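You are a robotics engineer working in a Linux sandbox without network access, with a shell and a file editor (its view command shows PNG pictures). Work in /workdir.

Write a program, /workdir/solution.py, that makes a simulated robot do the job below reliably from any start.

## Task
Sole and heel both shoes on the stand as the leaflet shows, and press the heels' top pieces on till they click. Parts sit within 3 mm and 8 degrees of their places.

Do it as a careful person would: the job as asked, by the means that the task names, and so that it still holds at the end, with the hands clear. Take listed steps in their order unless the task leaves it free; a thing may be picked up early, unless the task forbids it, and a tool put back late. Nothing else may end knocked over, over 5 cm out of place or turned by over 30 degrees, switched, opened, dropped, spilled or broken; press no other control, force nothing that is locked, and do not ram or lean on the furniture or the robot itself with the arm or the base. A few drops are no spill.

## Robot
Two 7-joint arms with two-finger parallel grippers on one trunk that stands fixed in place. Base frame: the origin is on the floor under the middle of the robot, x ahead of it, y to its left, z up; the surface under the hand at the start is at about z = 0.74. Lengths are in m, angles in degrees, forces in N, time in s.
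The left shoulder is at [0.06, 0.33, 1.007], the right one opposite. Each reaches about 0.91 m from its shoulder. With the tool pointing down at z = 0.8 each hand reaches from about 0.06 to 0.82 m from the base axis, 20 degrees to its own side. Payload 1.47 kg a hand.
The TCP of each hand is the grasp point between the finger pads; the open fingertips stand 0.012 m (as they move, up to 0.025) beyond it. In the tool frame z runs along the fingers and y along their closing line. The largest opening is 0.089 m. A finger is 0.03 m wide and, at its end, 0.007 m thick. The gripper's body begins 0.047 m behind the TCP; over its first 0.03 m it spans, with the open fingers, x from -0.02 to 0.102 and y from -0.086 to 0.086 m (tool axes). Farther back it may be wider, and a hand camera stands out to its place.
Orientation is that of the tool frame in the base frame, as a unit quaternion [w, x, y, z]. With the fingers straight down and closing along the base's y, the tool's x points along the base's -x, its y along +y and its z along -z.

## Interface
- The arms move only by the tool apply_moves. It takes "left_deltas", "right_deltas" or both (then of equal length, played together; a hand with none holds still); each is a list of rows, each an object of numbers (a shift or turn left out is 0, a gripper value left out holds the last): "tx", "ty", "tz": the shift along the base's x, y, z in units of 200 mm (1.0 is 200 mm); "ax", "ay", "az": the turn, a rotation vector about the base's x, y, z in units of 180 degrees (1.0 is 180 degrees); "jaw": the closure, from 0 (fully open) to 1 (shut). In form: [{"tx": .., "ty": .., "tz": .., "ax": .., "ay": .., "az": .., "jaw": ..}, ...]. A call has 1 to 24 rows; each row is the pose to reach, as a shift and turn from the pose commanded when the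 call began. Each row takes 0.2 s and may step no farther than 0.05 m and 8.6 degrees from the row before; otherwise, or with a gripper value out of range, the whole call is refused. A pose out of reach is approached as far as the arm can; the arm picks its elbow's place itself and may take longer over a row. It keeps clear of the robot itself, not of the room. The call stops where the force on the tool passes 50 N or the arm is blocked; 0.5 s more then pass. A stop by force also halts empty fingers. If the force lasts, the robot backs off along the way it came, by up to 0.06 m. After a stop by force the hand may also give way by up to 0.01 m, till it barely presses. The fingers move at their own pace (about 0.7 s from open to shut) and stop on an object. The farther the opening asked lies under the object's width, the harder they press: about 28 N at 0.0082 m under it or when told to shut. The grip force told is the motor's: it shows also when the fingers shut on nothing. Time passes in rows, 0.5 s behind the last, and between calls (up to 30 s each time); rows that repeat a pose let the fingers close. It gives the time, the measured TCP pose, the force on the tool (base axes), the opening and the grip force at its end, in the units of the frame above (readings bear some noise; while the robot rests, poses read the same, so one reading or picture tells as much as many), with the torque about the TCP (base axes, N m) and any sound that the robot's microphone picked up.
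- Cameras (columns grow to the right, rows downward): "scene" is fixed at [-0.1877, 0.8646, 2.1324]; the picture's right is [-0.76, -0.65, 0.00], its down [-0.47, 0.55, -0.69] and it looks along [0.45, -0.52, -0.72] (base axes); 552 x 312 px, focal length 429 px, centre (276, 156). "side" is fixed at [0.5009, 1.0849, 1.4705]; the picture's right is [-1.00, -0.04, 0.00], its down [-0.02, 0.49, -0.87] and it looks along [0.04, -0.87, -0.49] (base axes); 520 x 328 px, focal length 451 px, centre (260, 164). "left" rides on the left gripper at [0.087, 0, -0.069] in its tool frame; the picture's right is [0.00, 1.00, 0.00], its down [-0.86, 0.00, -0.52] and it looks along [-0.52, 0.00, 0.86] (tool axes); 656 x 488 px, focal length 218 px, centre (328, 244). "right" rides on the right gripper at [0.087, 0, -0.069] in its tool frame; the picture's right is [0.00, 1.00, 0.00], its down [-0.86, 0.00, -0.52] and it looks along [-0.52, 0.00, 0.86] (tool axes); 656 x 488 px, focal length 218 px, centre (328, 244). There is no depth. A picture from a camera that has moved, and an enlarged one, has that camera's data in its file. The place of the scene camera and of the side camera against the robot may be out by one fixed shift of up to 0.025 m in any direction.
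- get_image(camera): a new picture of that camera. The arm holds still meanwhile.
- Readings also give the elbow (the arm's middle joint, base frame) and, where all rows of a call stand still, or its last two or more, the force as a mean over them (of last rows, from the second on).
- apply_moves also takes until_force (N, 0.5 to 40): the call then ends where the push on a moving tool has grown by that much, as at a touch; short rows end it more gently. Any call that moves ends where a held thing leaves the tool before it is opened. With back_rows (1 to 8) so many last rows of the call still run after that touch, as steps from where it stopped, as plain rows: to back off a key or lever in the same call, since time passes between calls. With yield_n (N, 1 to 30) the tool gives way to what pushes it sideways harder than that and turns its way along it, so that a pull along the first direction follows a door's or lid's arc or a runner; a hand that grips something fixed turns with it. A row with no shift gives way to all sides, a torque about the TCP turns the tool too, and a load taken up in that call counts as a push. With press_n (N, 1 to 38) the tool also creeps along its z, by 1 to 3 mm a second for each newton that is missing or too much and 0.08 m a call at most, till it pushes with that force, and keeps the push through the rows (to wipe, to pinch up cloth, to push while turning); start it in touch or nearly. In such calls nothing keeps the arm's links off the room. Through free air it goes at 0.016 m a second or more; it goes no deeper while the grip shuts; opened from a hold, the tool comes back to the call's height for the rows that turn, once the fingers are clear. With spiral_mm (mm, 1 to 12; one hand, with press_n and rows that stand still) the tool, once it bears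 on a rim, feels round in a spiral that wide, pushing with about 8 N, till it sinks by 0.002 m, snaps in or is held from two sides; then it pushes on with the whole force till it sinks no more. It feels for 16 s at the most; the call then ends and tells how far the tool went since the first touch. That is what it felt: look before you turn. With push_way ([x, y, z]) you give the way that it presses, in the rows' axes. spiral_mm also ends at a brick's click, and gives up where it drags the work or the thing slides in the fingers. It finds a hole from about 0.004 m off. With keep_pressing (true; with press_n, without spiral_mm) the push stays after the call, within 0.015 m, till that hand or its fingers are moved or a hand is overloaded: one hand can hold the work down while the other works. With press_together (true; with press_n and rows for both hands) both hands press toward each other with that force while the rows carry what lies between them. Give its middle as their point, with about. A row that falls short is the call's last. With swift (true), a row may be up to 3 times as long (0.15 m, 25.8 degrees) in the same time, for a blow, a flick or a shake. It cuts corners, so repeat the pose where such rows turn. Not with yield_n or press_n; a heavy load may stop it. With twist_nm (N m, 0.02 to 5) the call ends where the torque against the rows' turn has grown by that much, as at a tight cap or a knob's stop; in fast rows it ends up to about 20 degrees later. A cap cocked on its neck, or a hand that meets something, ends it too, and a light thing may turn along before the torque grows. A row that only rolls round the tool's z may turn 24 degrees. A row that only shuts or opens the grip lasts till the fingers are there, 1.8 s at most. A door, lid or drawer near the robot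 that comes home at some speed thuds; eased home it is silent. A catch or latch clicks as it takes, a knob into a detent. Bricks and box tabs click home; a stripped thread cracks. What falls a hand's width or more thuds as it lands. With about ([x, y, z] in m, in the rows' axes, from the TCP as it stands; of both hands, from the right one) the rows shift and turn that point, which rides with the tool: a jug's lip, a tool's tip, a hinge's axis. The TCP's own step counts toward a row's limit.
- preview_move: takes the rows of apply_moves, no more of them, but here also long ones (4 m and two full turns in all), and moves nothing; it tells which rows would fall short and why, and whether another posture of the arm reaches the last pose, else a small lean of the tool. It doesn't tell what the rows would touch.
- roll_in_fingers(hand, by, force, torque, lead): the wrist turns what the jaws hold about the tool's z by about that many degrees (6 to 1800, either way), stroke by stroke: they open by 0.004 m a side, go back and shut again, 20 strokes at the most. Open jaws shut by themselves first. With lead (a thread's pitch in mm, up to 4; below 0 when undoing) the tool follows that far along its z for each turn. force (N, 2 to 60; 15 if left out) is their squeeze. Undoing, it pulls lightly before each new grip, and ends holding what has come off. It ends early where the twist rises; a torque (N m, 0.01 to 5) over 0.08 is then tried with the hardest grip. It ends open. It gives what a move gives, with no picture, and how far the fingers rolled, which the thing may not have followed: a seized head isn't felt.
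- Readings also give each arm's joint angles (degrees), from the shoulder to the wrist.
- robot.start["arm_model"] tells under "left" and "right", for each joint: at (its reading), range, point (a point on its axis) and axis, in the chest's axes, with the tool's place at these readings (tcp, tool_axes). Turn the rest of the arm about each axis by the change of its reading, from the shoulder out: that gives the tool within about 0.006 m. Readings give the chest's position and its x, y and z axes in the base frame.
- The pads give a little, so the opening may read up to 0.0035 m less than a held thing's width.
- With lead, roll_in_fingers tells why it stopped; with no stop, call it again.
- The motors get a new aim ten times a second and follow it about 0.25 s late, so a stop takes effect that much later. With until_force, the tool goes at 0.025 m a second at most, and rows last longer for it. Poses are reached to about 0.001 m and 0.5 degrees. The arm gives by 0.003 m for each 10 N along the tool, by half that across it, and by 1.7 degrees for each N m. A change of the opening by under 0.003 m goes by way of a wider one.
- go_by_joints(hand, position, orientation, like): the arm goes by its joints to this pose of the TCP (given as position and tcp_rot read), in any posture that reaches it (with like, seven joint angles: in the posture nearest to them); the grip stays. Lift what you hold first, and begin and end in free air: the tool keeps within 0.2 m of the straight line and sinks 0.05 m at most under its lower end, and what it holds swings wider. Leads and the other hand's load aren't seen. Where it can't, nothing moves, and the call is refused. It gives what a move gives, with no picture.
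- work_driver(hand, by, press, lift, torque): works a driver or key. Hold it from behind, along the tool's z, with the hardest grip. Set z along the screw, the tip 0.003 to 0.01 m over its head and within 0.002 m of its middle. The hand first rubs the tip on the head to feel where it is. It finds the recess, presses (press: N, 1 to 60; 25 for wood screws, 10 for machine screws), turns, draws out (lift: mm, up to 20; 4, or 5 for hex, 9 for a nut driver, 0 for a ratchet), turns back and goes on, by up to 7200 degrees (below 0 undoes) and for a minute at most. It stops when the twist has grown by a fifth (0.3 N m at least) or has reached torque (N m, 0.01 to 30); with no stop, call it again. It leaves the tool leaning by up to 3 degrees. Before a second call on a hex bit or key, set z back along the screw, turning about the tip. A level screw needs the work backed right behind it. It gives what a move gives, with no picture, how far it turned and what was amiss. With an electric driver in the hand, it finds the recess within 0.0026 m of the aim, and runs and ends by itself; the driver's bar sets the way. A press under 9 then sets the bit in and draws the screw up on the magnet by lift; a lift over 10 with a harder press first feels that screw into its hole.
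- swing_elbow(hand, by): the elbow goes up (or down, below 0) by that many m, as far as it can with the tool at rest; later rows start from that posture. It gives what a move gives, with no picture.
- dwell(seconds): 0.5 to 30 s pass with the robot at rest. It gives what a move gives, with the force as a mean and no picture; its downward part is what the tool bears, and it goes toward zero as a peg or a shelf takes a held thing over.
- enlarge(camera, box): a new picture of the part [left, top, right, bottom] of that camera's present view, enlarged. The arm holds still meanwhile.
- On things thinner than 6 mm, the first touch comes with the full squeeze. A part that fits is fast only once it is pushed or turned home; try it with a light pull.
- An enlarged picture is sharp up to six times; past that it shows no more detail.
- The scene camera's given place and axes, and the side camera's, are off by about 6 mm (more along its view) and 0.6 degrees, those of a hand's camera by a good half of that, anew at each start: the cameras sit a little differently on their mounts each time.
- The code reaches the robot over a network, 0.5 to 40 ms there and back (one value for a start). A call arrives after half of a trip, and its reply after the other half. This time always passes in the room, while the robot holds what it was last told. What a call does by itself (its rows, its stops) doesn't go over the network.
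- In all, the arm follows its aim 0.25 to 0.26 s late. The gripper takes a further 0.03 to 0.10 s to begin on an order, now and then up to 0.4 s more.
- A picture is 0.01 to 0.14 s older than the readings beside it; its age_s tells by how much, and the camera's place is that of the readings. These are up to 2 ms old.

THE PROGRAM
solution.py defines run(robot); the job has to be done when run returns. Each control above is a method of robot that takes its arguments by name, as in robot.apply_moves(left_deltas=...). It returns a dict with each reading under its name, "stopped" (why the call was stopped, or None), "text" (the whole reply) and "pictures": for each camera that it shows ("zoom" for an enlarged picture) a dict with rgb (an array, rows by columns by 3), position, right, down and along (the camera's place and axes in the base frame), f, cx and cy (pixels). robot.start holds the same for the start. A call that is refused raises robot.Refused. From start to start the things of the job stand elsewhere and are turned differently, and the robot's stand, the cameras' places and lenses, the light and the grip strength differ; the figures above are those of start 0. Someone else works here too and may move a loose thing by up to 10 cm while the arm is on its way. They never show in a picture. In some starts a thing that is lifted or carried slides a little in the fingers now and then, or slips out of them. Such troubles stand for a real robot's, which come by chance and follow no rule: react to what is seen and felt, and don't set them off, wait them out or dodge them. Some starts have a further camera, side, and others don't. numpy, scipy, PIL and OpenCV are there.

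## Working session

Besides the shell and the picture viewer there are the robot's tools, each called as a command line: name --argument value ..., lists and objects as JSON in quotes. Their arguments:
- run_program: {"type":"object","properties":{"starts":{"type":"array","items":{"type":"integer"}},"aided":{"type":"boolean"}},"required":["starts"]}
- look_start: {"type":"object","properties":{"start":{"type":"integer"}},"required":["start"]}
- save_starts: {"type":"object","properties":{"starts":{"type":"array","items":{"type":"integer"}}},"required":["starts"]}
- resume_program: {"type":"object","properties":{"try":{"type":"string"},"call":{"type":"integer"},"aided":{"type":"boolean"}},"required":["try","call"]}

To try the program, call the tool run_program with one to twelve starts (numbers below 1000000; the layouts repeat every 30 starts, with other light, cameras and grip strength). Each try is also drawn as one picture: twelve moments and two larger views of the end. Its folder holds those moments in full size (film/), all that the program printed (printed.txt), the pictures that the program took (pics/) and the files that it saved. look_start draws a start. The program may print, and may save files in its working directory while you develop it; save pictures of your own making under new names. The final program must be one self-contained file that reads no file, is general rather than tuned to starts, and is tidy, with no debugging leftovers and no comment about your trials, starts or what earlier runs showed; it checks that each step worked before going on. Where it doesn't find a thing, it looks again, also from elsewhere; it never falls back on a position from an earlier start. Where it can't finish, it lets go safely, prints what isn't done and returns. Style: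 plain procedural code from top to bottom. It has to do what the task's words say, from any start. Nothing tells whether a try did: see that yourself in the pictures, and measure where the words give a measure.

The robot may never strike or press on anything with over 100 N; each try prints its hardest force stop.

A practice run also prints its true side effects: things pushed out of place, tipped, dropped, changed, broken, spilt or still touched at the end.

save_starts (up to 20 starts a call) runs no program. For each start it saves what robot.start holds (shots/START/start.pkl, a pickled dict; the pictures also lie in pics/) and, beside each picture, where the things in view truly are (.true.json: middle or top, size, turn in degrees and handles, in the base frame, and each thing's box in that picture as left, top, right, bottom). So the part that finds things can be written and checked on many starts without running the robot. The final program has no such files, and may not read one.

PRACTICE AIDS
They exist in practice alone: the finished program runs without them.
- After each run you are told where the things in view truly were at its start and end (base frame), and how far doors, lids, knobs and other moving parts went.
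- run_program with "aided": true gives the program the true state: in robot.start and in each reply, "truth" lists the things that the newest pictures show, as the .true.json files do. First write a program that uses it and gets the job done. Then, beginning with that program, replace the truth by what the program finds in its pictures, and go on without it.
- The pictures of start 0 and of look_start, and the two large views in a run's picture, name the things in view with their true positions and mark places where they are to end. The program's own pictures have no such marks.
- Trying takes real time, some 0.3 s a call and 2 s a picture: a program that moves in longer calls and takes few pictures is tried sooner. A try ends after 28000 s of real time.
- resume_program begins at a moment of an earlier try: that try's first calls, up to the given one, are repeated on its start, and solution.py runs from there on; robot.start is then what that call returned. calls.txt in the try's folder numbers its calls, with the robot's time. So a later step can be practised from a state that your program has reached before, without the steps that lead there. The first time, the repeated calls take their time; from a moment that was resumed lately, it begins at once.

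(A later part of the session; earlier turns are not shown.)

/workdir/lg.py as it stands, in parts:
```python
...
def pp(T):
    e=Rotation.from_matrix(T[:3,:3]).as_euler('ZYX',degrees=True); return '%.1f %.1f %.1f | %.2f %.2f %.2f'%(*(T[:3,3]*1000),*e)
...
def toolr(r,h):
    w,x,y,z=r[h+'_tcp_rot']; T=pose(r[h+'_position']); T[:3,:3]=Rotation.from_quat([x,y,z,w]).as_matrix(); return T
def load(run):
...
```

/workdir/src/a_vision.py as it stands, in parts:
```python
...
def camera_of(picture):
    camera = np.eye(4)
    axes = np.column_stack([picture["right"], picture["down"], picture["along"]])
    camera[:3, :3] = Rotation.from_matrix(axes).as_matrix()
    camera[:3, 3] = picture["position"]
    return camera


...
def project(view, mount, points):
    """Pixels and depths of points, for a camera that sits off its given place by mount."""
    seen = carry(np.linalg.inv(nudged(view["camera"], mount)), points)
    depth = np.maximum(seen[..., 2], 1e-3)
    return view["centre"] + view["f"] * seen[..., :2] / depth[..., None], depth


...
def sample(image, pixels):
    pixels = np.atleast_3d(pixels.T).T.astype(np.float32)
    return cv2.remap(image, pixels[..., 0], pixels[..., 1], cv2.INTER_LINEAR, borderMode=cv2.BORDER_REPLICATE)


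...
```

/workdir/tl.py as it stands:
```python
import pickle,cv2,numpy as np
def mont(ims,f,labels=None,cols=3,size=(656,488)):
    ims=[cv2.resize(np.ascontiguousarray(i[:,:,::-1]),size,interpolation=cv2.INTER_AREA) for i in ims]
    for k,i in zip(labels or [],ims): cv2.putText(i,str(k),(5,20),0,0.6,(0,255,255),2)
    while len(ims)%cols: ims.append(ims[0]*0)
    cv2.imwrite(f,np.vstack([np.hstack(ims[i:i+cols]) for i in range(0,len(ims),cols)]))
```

```bash
cd /workdir && head -12 runs/012_start6/printed.txt | cut -c1-200; python3 - <<'E'
from lg import *
V,N,C=load(12)
for n,(h,c,a,r) in C.items():
    if n>68 and 'time_s' in r and h+'_position' in r: print(n,h,c,r['time_s'],pp(toolr(r,h)),r[h+'_joint angles'],r[h+'_elbow'],r[h+'_contact_force'],r[h+'_moment'])
ks=list(V)[-6:]
mont([V[k]['rgb'] for k in ks],'v/a.png',ks,3)
E
```

```text
#16 33s first [589.8 -24.9 870.4 | -0.0 -0.0 -0.0] [-3.14, -0.65, -6.74] [-0.23, -0.1, 0.08] [0.83, 0.88, 0.83, 0.81, 0.72]
#19 39s   sink 6 [-0.06, -1.85, 0.11] [0.27, -0.18, -0.1] [0.2, 0.1, 0.5]
#20 42s TEXT ["stopped in row 11 (left hand): the force on the tool changed by as much as was asked; the commanded pose now lies on the row's line, as far along as the tool got"]
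#20 42s touch stopped in row 11 (left hand): the force on the tool changed by as much as was asked; the commanded pose now lies on the row's line, as far along as the tool got 0.8712 [0.1, -0.2, 1.0] 
#21 44s shoe [589.8 -24.9 871.2 | -0.1 -0.0 -0.0] [-3.12, -0.4, -7.52] [-0.22, -0.11, 0.09] [0.85, 0.88, 0.83, 0.81, 0.72]
#36 71s first [589.4 -145.3 870.5 | 0.3 0.0 -0.0] [0.14, 3.23, 0.15] [-0.04, -0.2, -0.1] [0.92, 0.91, 0.88, 0.93, 0.84]
#39 77s   sink 6 [1.03, -1.93, -1.13] [0.0, 0.22, -0.31] [1.4, -0.3, -0.6]
#40 79s TEXT ["stopped in row 10 (right hand): the force on the tool changed by as much as was asked; the commanded pose now lies on the row's line, as far along as the tool got"]
#40 79s touch stopped in row 10 (right hand): the force on the tool changed by as much as was asked; the commanded pose now lies on the row's line, as far along as the tool got 0.8708 [0.3, -0.4, 0.5]
#41 81s shoe [589.5 -145.3 870.8 | 0.3 0.0 -0.0] [0.13, 3.38, -0.19] [-0.03, -0.2, -0.1] [0.91, 0.92, 0.88, 0.93, 0.84]
#44 87s ===== left shank
#44 87s found [795.5 329.5 756.1 | 5.6 1.2 -0.0]
69 left apply_moves 123.2 659.8 -28.4 983.4 | -0.55 -17.72 -179.45 [14.3, 38.8, 30.9, 68.7, -32.9, 65.2, 47.6] [0.2674, 0.2504, 1.2065] [1.2, 0.2, 0.2] [0.03, -0.03, -0.01]
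70 left apply_moves 127.1 519.3 329.0 1020.6 | 0.14 -10.10 179.76 [-24.5, -12.3, 22.7, 122.9, 6.1, 58.5, -4.4] [0.0563, 0.3053, 1.3027] [-0.2, 0.7, -0.5] [-0.04, 0.0, -0.04]
71 left swing_elbow 127.9 519.3 329.0 1020.5 | 0.25 -10.10 179.75 [-24.5, -12.3, 22.7, 122.9, 6.1, 58.5, -4.4] [0.0563, 0.3053, 1.3027] [-0.2, -0.3, 0.0] [0.01, -0.06, 0.0]
72 right apply_moves 131.8 498.5 -217.7 1070.5 | -0.40 -24.60 -179.80 [13.3, -23.0, 3.4, 130.9, -7.4, 48.5, 20.7] [-0.004, -0.3423, 1.296] [-0.1, 0.0, 0.3] [0.0, -0.01, -0.01]
74 right apply_moves 136.1 520.1 -403.3 1068.5 | -0.25 -25.29 -179.94 [8.4, -22.0, -16.8, 130.2, -3.6, 45.9, -6.4] [-0.0017, -0.3527, 1.2956] [-0.6, 0.5, -0.2] [0.0, 0.01, 0.01]
76 right apply_moves 139.3 708.2 -514.9 982.4 | -9.55 -17.95 179.42 [1.1, 28.4, -22.6, 84.1, 15.6, 52.2, -15.4] [0.2422, -0.3473, 1.242] [-2.7, 6.1, 2.8] [-0.61, -0.19, -0.53]
77 right apply_moves 140.5 705.8 -515.8 950.3 | -9.42 -17.79 178.57 [3.2, 29.8, -24.6, 87.9, 17.3, 47.6, -16.7] [0.2493, -0.3417, 1.2377] [-0.8, 0.8, -0.8] [-0.08, -0.02, -0.12]
79 right apply_moves 142.6 703.4 -514.8 873.9 | -9.65 -17.25 179.37 [1.5, 34.4, -21.6, 93.1, 20.9, 38.6, -19.7] [0.2668, -0.3448, 1.2231] [-0.3, -0.3, 0.3] [-0.03, -0.01, -0.02]
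81 right apply_moves 144.6 704.7 -514.4 865.3 | -8.63 -17.92 179.50 [0.8, 35.0, -20.5, 93.7, 21.8, 36.9, -21.3] [0.2669, -0.3444, 1.2175] [0.2, 4.6, 0.7] [-0.42, 0.09, -0.06]
83 right apply_moves 145.8 705.9 -514.7 849.6 | -9.53 -17.85 179.29 [0.8, 36.7, -20.3, 93.8, 22.3, 35.2, -20.8] [0.2757, -0.3448, 1.2151] [0.2, 0.9, -0.8] [0.02, -0.01, 0.02]
```

View /workdir/runs/012_start6/film.png

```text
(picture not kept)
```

View /workdir/v/a.png

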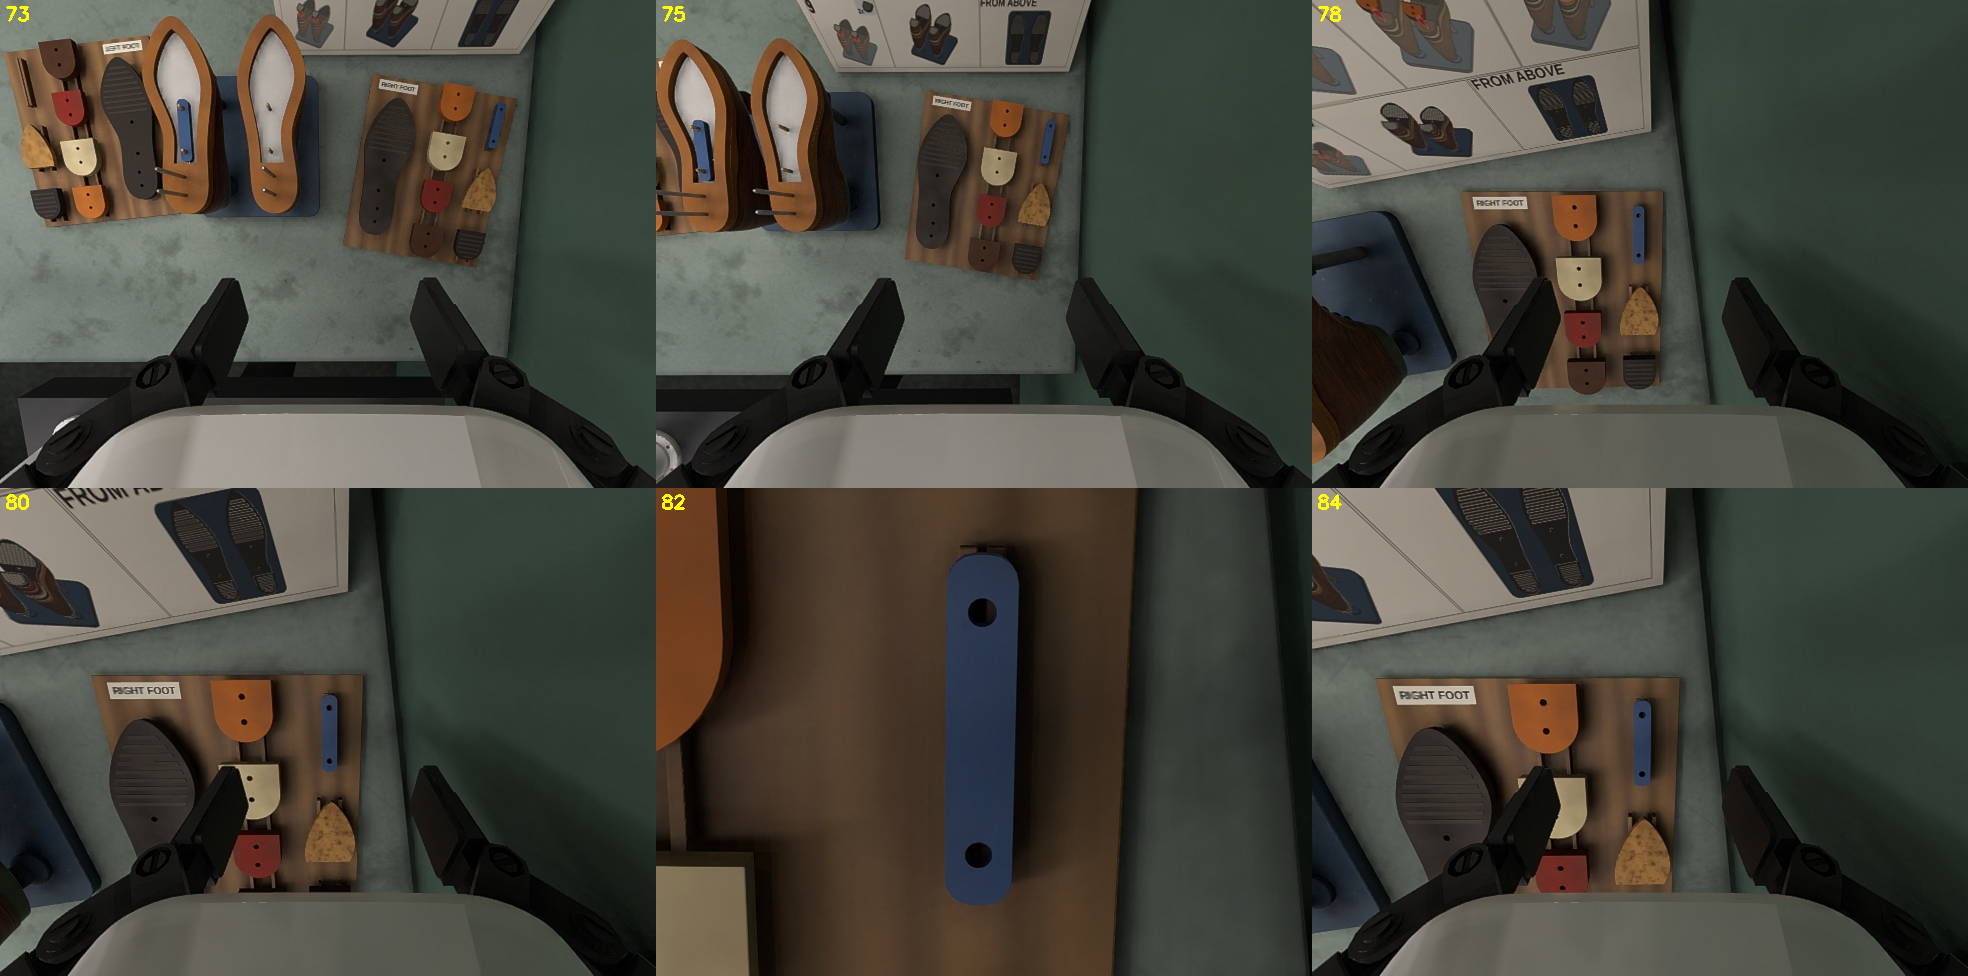

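```bash
cd /workdir && python3 - <<'E'
from lg import *
import glob
ims=[]
for s in range(30):
    st=pickle.load(open('shots/%d/start.pkl'%s,'rb'))
    p=st['pictures']['scene']; v={'camera':camera_of(p),'f':p['f'],'centre':np.array([p['cx'],p['cy']])}
    im=np.clip(p['rgb']*(120/p['rgb'].mean()),0,255).astype(np.uint8).copy()
    uv=project(v,np.zeros(6),np.c_[np.arange(0.3,1.1,.05),np.full(16,-0.60),np.full(16,.74)])[0]
    for u in uv: cv2.circle(im,tuple(int(a) for a in u),1,(255,0,0),-1)
    ims.append(im)
    th={}
    for f in glob.glob('shots/%d/pics/*.true.json'%s):
        for t in json.load(open(f))['things']: th[tuple(t['centre'])]=t
    R=sorted(th.values(),key=lambda t:t['centre'][1])
    print(s,[(t['name'].split()[-2],t['centre'][:2],t['yaw']) for t in R[:3]],R[-1]['centre'][1])
mont(ims,'v/a.png',list(range(30)),5,size=(400,226))
E
```

```text
0 [('top', [0.5, -0.516], 15.0), ('cork', [0.602, -0.489], 15.0), ('blue', [0.71, -0.46], 15.0)] 0.328
1 [('blue', [0.726, -0.405], -12.0), ('cork', [0.617, -0.382], -12.0), ('top', [0.513, -0.359], -12.0)] 0.411
2 [('top', [0.567, -0.386], 6.0), ('cork', [0.672, -0.375], 6.0), ('blue', [0.783, -0.364], 6.0)] 0.41
3 [('top', [0.492, -0.357], 1.0), ('cork', [0.598, -0.354], 1.0), ('blue', [0.709, -0.351], 1.0)] 0.431
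4 [('top', [0.424, -0.469], 1.0), ('cork', [0.53, -0.467], 1.0), ('blue', [0.641, -0.464], 1.0)] 0.311
5 [('cork', [0.659, -0.488], 0.0), ('top', [0.553, -0.488], 0.0), ('blue', [0.771, -0.487], 0.0)] 0.34
6 [('blue', [0.708, -0.517], -10.0), ('cork', [0.598, -0.499], -10.0), ('top', [0.493, -0.48], -10.0)] 0.328
7 [('blue', [0.746, -0.404], -3.0), ('cork', [0.635, -0.398], -3.0), ('top', [0.529, -0.392], -3.0)] 0.433
8 [('top', [0.482, -0.396], 11.0), ('cork', [0.587, -0.376], 11.0), ('blue', [0.696, -0.355], 11.0)] 0.413
9 [('top', [0.502, -0.388], 7.0), ('cork', [0.607, -0.375], 7.0), ('blue', [0.718, -0.36], 7.0)] 0.44
10 [('blue', [0.673, -0.456], -6.0), ('cork', [0.562, -0.445], -6.0), ('top', [0.457, -0.433], -6.0)] 0.366
11 [('blue', [0.633, -0.414], -15.0), ('cork', [0.526, -0.385], -15.0), ('top', [0.423, -0.357], -15.0)] 0.448
12 [('blue', [0.696, -0.37], -4.0), ('cork', [0.585, -0.363], -4.0), ('top', [0.479, -0.356], -4.0)] 0.393
13 [('blue', [0.583, -0.409], -14.0), ('cork', [0.474, -0.383], -14.0), ('top', [0.371, -0.358], -14.0)] 0.441
14 [('cork', [0.612, -0.435], 0.0), ('top', [0.506, -0.435], 0.0), ('blue', [0.724, -0.433], 0.0)] 0.358
15 [('blue', [0.751, -0.37], 0.0), ('cork', [0.64, -0.37], 0.0), ('top', [0.534, -0.369], 0.0)] 0.418
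16 [('blue', [0.715, -0.4], -12.0), ('cork', [0.606, -0.377], -12.0), ('top', [0.503, -0.355], -12.0)] 0.414
17 [('top', [0.522, -0.413], 1.0), ('cork', [0.629, -0.411], 1.0), ('blue', [0.74, -0.408], 1.0)] 0.38
18 [('blue', [0.745, -0.459], -7.0), ('cork', [0.635, -0.446], -7.0), ('top', [0.529, -0.434], -7.0)] 0.397
19 [('blue', [0.707, -0.464], -4.0), ('cork', [0.596, -0.457], -4.0), ('top', [0.49, -0.45], -4.0)] 0.384
20 [('top', [0.461, -0.376], 1.0), ('cork', [0.567, -0.374], 1.0), ('blue', [0.678, -0.372], 1.0)] 0.443
21 [('blue', [0.687, -0.373], -3.0), ('cork', [0.576, -0.368], -3.0), ('top', [0.47, -0.362], -3.0)] 0.45
22 [('blue', [0.689, -0.412], -16.0), ('cork', [0.581, -0.382], -16.0), ('top', [0.479, -0.353], -16.0)] 0.43
23 [('top', [0.435, -0.413], 2.0), ('cork', [0.541, -0.41], 2.0), ('blue', [0.653, -0.405], 2.0)] 0.342
24 [('top', [0.5, -0.439], 8.0), ('cork', [0.605, -0.425], 8.0), ('blue', [0.716, -0.41], 8.0)] 0.396
25 [('blue', [0.657, -0.41], -11.0), ('cork', [0.547, -0.389], -11.0), ('top', [0.443, -0.369], -11.0)] 0.423
26 [('blue', [0.699, -0.45], -7.0), ('cork', [0.588, -0.437], -7.0), ('top', [0.483, -0.424], -7.0)] 0.377
27 [('blue', [0.669, -0.41], -8.0), ('cork', [0.559, -0.395], -8.0), ('top', [0.454, -0.38], -8.0)] 0.421
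28 [('top', [0.5, -0.433], 6.0), ('cork', [0.606, -0.421], 6.0), ('blue', [0.717, -0.409], 6.0)] 0.332
29 [('top', [0.416, -0.504], 1.0), ('cork', [0.522, -0.502], 1.0), ('blue', [0.633, -0.499], 1.0)] 0.33
```

View /workdir/v/a.png

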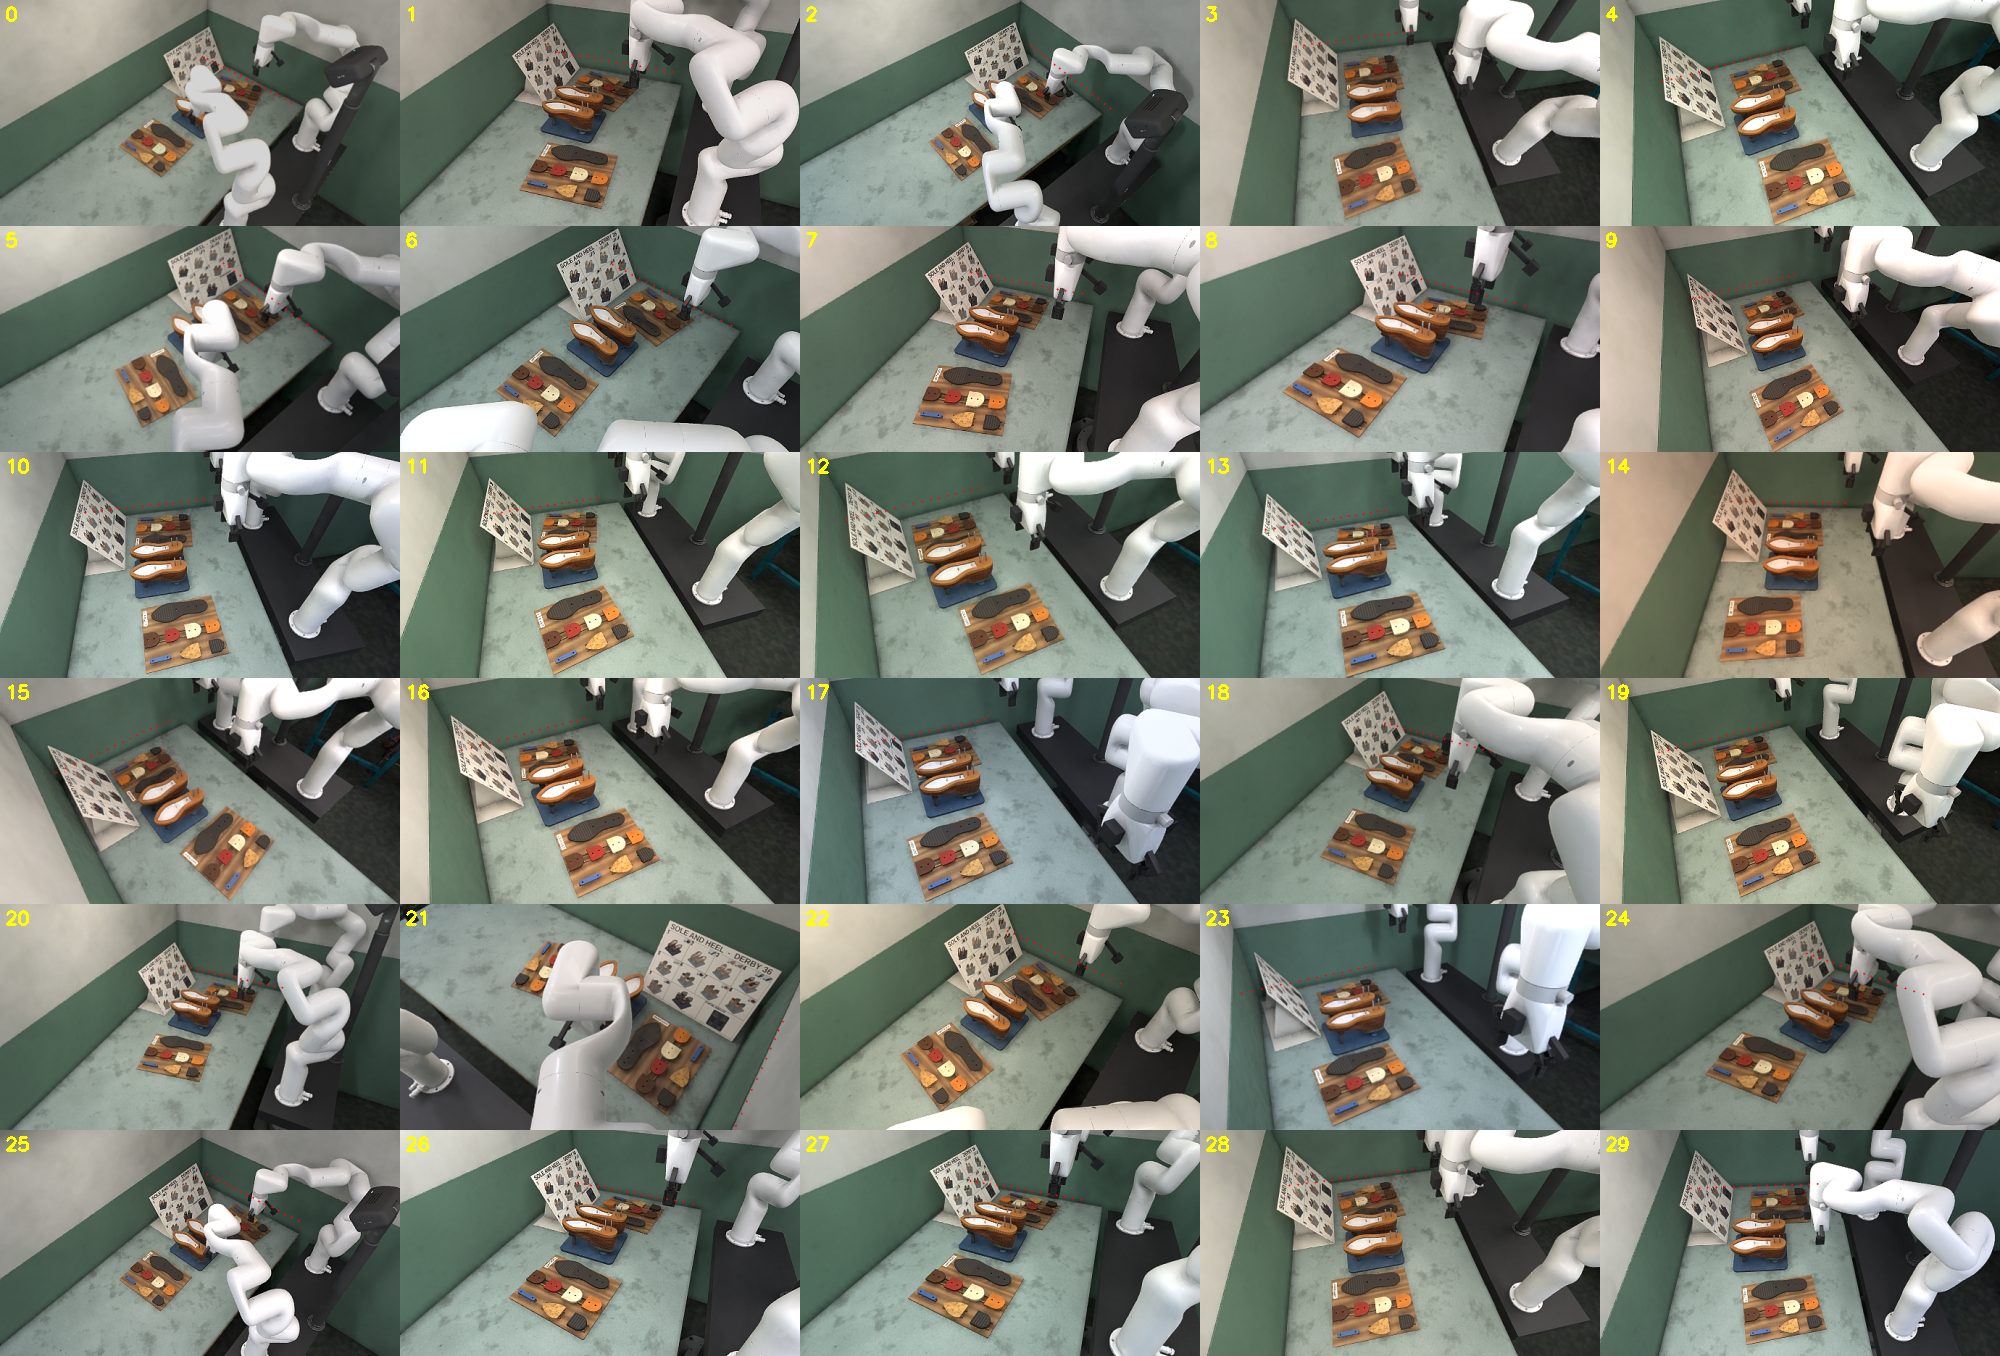

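```bash
cd /workdir && cat > t5.py <<'E'
from lg import *
import glob
ims=[];rows=[]
for s in range(30):
    st=pickle.load(open('shots/%d/start.pkl'%s,'rb'))
    p=st['pictures']['scene']; v={'camera':camera_of(p),'f':p['f'],'centre':np.array([p['cx'],p['cy']])}
    th=json.load(open('shots/%d/pics/000_scene.true.json'%s))['things']
    P=np.array([t['centre'] for t in th if 'outsole' not in t['name']]); B=np.array([[(t['box'][0]+t['box'][2])/2,(t['box'][1]+t['box'][3])/2] for t in th if 'outsole' not in t['name']])
    from scipy.optimize import least_squares
    m=least_squares(lambda m: np.r_[(project(v,m,P)[0]-B).ravel(),m[:3]/0.02,m[3:]/0.01],np.zeros(6),loss='soft_l1').x
    xs=np.arange(1.25,0.1,-0.003); ys=np.arange(0.55,-0.75,-0.003)
    G=np.dstack(np.meshgrid(ys,xs)[::-1]+(np.full((len(xs),len(ys)),.74),))
    plan=sample(p['rgb'].astype(np.float32),project(v,m,G)[0])
    g=np.log(plan.mean(2)+10); d=g[:,:-3]-g[:,3:]
    sel=(xs>0.3)&(xs<0.9)
    prof=np.median(d[sel],axis=0); prof[ys[:-3]>-0.42]=0
    wall=ys[prof.argmax()]-0.0045
    im=np.clip(plan*(120/p['rgb'].mean()),0,255).astype(np.uint8).copy(); im[::10,prof.argmax()+1]=(255,0,0)
    ims.append(im)
    al={}
    for f in glob.glob('shots/%d/pics/*.true.json'%s):
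        for t in json.load(open(f))['things']: al[tuple(t['centre'])]=t
    Y=np.array(list(al))[:,1]; o=sorted(c[1] for c,t in al.items() if 'outsole' in t['name'])
    print(s,'wall %.3f'%wall,'%.2f'%prof.max(),'gap %.3f'%(Y.min()-wall),'outsoles',o,'mid-wall %.3f'%(np.mean(o)-wall), np.round(st['right_elbow'],2))
mont(ims,'v/a.png',list(range(30)),6,size=(330,292))
E
python3 t5.py
```

```text
Traceback (most recent call last):
  File "/workdir/t5.py", line 8, in <module>
    P=np.array([t['centre'] for t in th if 'outsole' not in t['name']]); B=np.array([[(t['box'][0]+t['box'][2])/2,(t['box'][1]+t['box'][3])/2] for t in th if 'outsole' not in t['name']])
                                                                                       ~^^^^^^^
KeyError: 'box'
```

View /workdir/v/a.png

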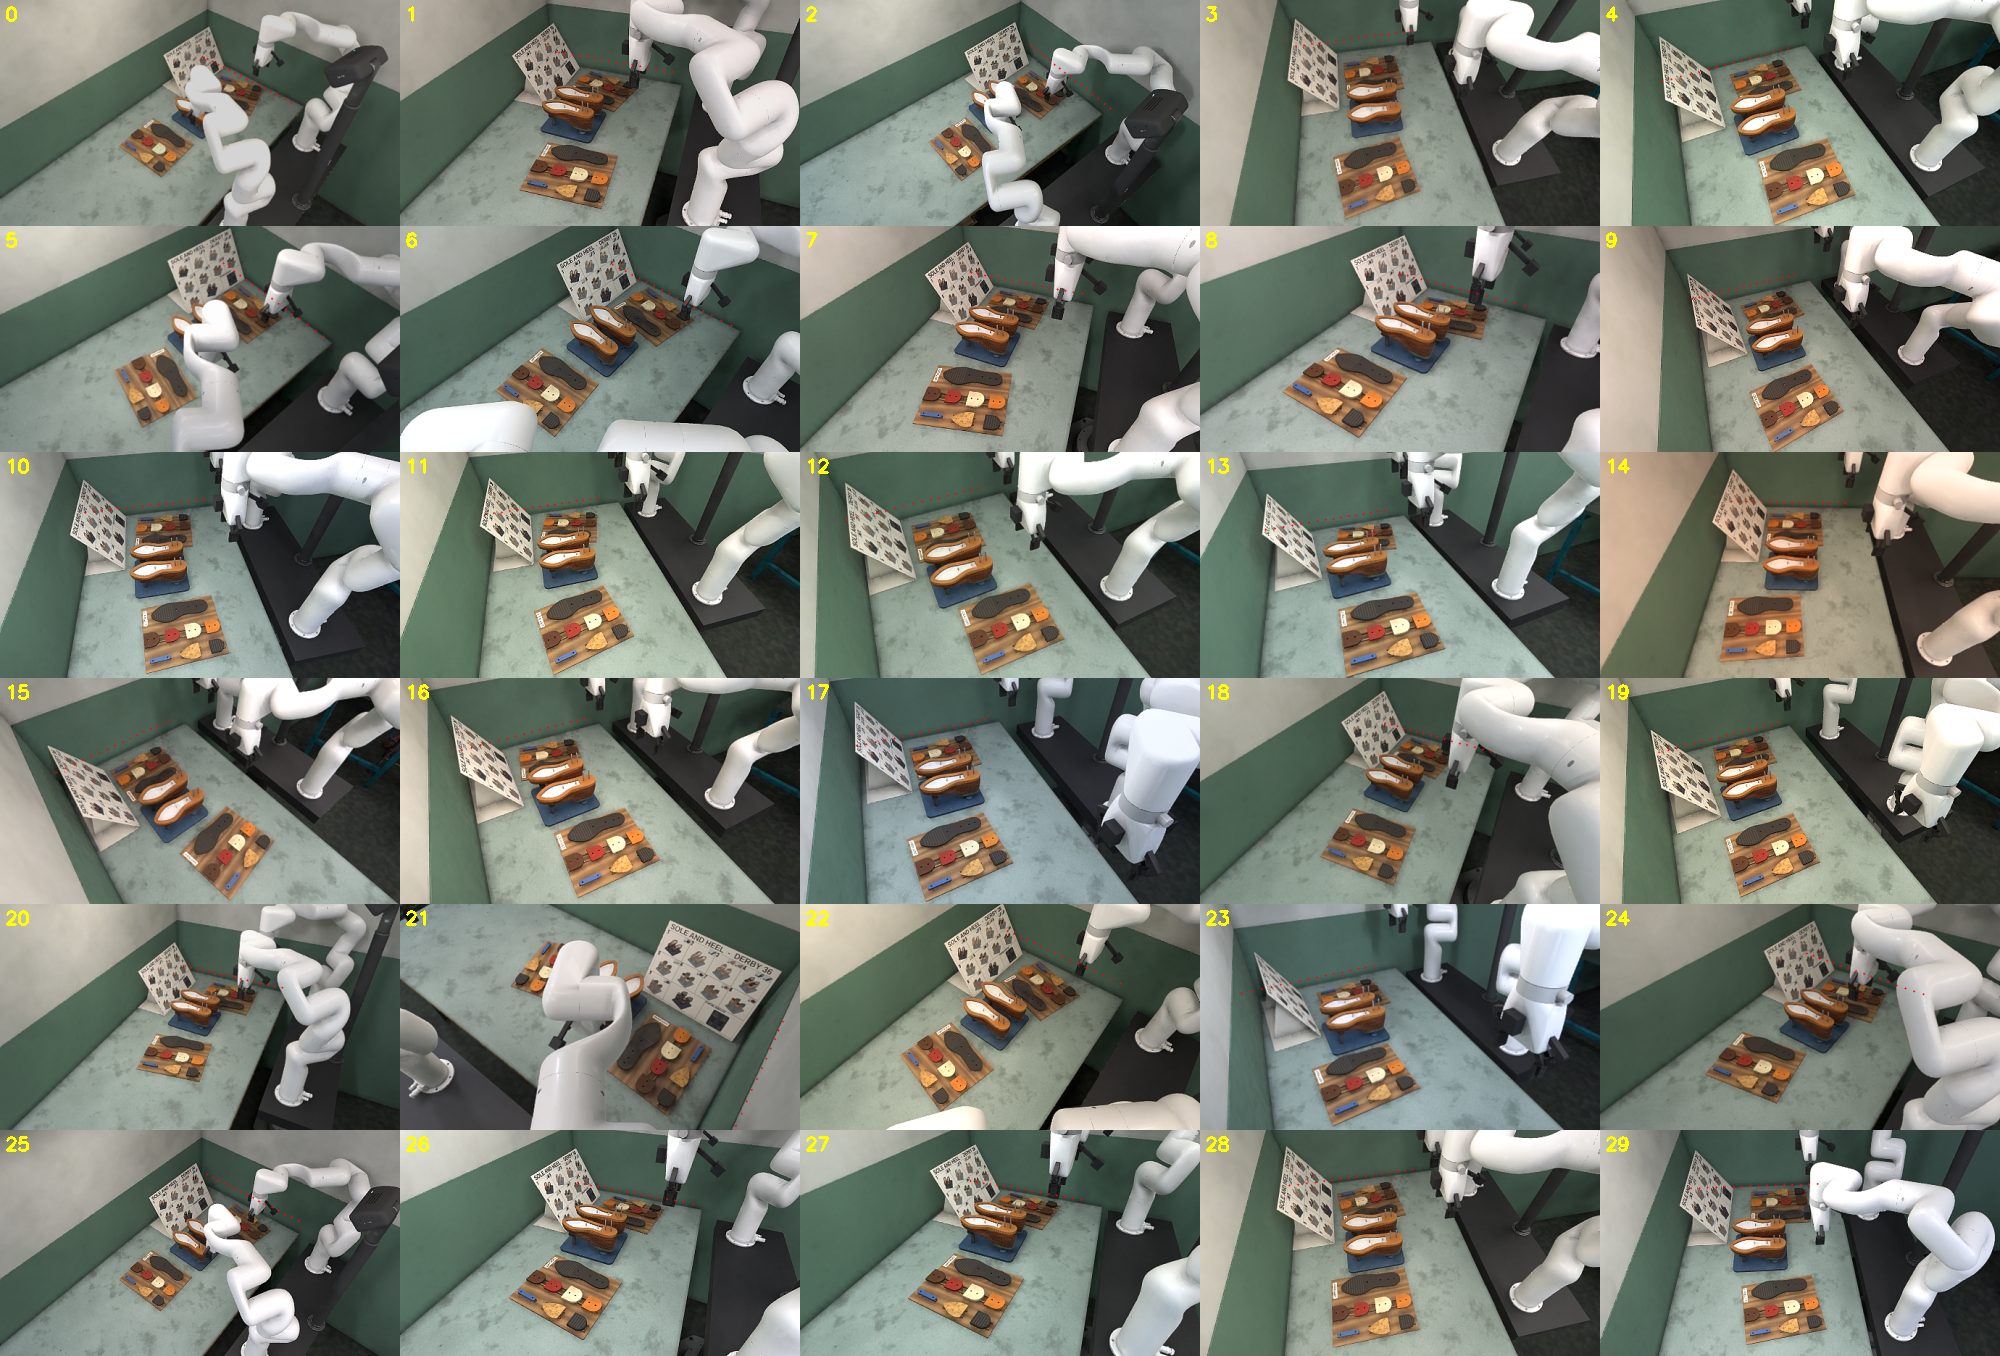

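```bash
cd /workdir && sed -i "s/\['things'\]$/['things']; th=[t for t in th if 'box' in t]/" t5.py && python3 t5.py
```

```text
0 wall -0.589 0.29 gap 0.073 outsoles [-0.31, 0.14] mid-wall 0.504 [ 0.01 -0.46  1.27]
1 wall -0.487 0.27 gap 0.082 outsoles [-0.204, 0.22] mid-wall 0.495 [ 0.05 -0.37  1.3 ]
2 wall -0.490 0.32 gap 0.104 outsoles [-0.193, 0.224] mid-wall 0.505 [ 0.07 -0.37  1.3 ]
3 wall -0.487 0.26 gap 0.130 outsoles [-0.171, 0.234] mid-wall 0.518 [ 0.05 -0.37  1.3 ]
4 wall -0.592 0.30 gap 0.123 outsoles [-0.283, 0.122] mid-wall 0.511 [ 0.01 -0.45  1.27]
5 wall -0.592 0.30 gap 0.104 outsoles [-0.305, 0.142] mid-wall 0.510 [ 0.06 -0.48  1.26]
6 wall -0.589 0.38 gap 0.072 outsoles [-0.319, 0.136] mid-wall 0.497 [ 0.03 -0.46  1.27]
7 wall -0.490 0.27 gap 0.086 outsoles [-0.216, 0.231] mid-wall 0.497 [ 0.03 -0.37  1.3 ]
8 wall -0.487 0.25 gap 0.091 outsoles [-0.195, 0.228] mid-wall 0.503 [ 0.05 -0.37  1.3 ]
9 wall -0.493 0.31 gap 0.105 outsoles [-0.192, 0.247] mid-wall 0.520 [-0.   -0.37  1.29]
10 wall -0.541 0.31 gap 0.085 outsoles [-0.263, 0.179] mid-wall 0.499 [-0.01 -0.42  1.28]
11 wall -0.490 0.28 gap 0.076 outsoles [-0.211, 0.249] mid-wall 0.509 [-0.01 -0.37  1.29]
12 wall -0.493 0.30 gap 0.123 outsoles [-0.181, 0.208] mid-wall 0.506 [ 0.03 -0.37  1.3 ]
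13 wall -0.490 0.22 gap 0.081 outsoles [-0.207, 0.251] mid-wall 0.512 [ 0.05 -0.38  1.3 ]
14 wall -0.541 0.26 gap 0.106 outsoles [-0.252, 0.167] mid-wall 0.498 [ 0.01 -0.42  1.29]
15 wall -0.493 0.26 gap 0.123 outsoles [-0.187, 0.221] mid-wall 0.510 [-0.02 -0.37  1.29]
16 wall -0.493 0.30 gap 0.093 outsoles [-0.199, 0.226] mid-wall 0.506 [ 0.06 -0.37  1.3 ]
17 wall -0.544 0.32 gap 0.131 outsoles [-0.228, 0.189] mid-wall 0.524 [ 0.03 -0.41  1.29]
18 wall -0.541 0.26 gap 0.082 outsoles [-0.265, 0.204] mid-wall 0.510 [ 0.03 -0.41  1.29]
19 wall -0.541 0.32 gap 0.077 outsoles [-0.275, 0.2] mid-wall 0.503 [ 0.02 -0.42  1.29]
20 wall -0.490 0.24 gap 0.114 outsoles [-0.191, 0.245] mid-wall 0.517 [ 0.   -0.38  1.3 ]
21 wall -0.487 0.52 gap 0.114 outsoles [-0.185, 0.248] mid-wall 0.518 [ 0.03 -0.37  1.3 ]
22 wall -0.487 0.41 gap 0.075 outsoles [-0.208, 0.229] mid-wall 0.497 [ 0.02 -0.37  1.3 ]
23 wall -0.538 0.18 gap 0.125 outsoles [-0.227, 0.155] mid-wall 0.502 [ 0.04 -0.44  1.28]
24 wall -0.541 0.03 gap 0.102 outsoles [-0.243, 0.198] mid-wall 0.518 [ 0.04 -0.43  1.29]
25 wall -0.484 0.37 gap 0.074 outsoles [-0.211, 0.238] mid-wall 0.497 [ 0.04 -0.37  1.3 ]
26 wall -0.538 0.28 gap 0.088 outsoles [-0.256, 0.182] mid-wall 0.501 [-0.   -0.42  1.28]
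27 wall -0.490 0.32 gap 0.080 outsoles [-0.215, 0.228] mid-wall 0.496 [-0.   -0.37  1.3 ]
28 wall -0.544 0.31 gap 0.111 outsoles [-0.239, 0.148] mid-wall 0.498 [ 0.04 -0.43  1.29]
29 wall -0.589 0.27 gap 0.085 outsoles [-0.319, 0.134] mid-wall 0.496 [ 0.06 -0.48  1.26]
```

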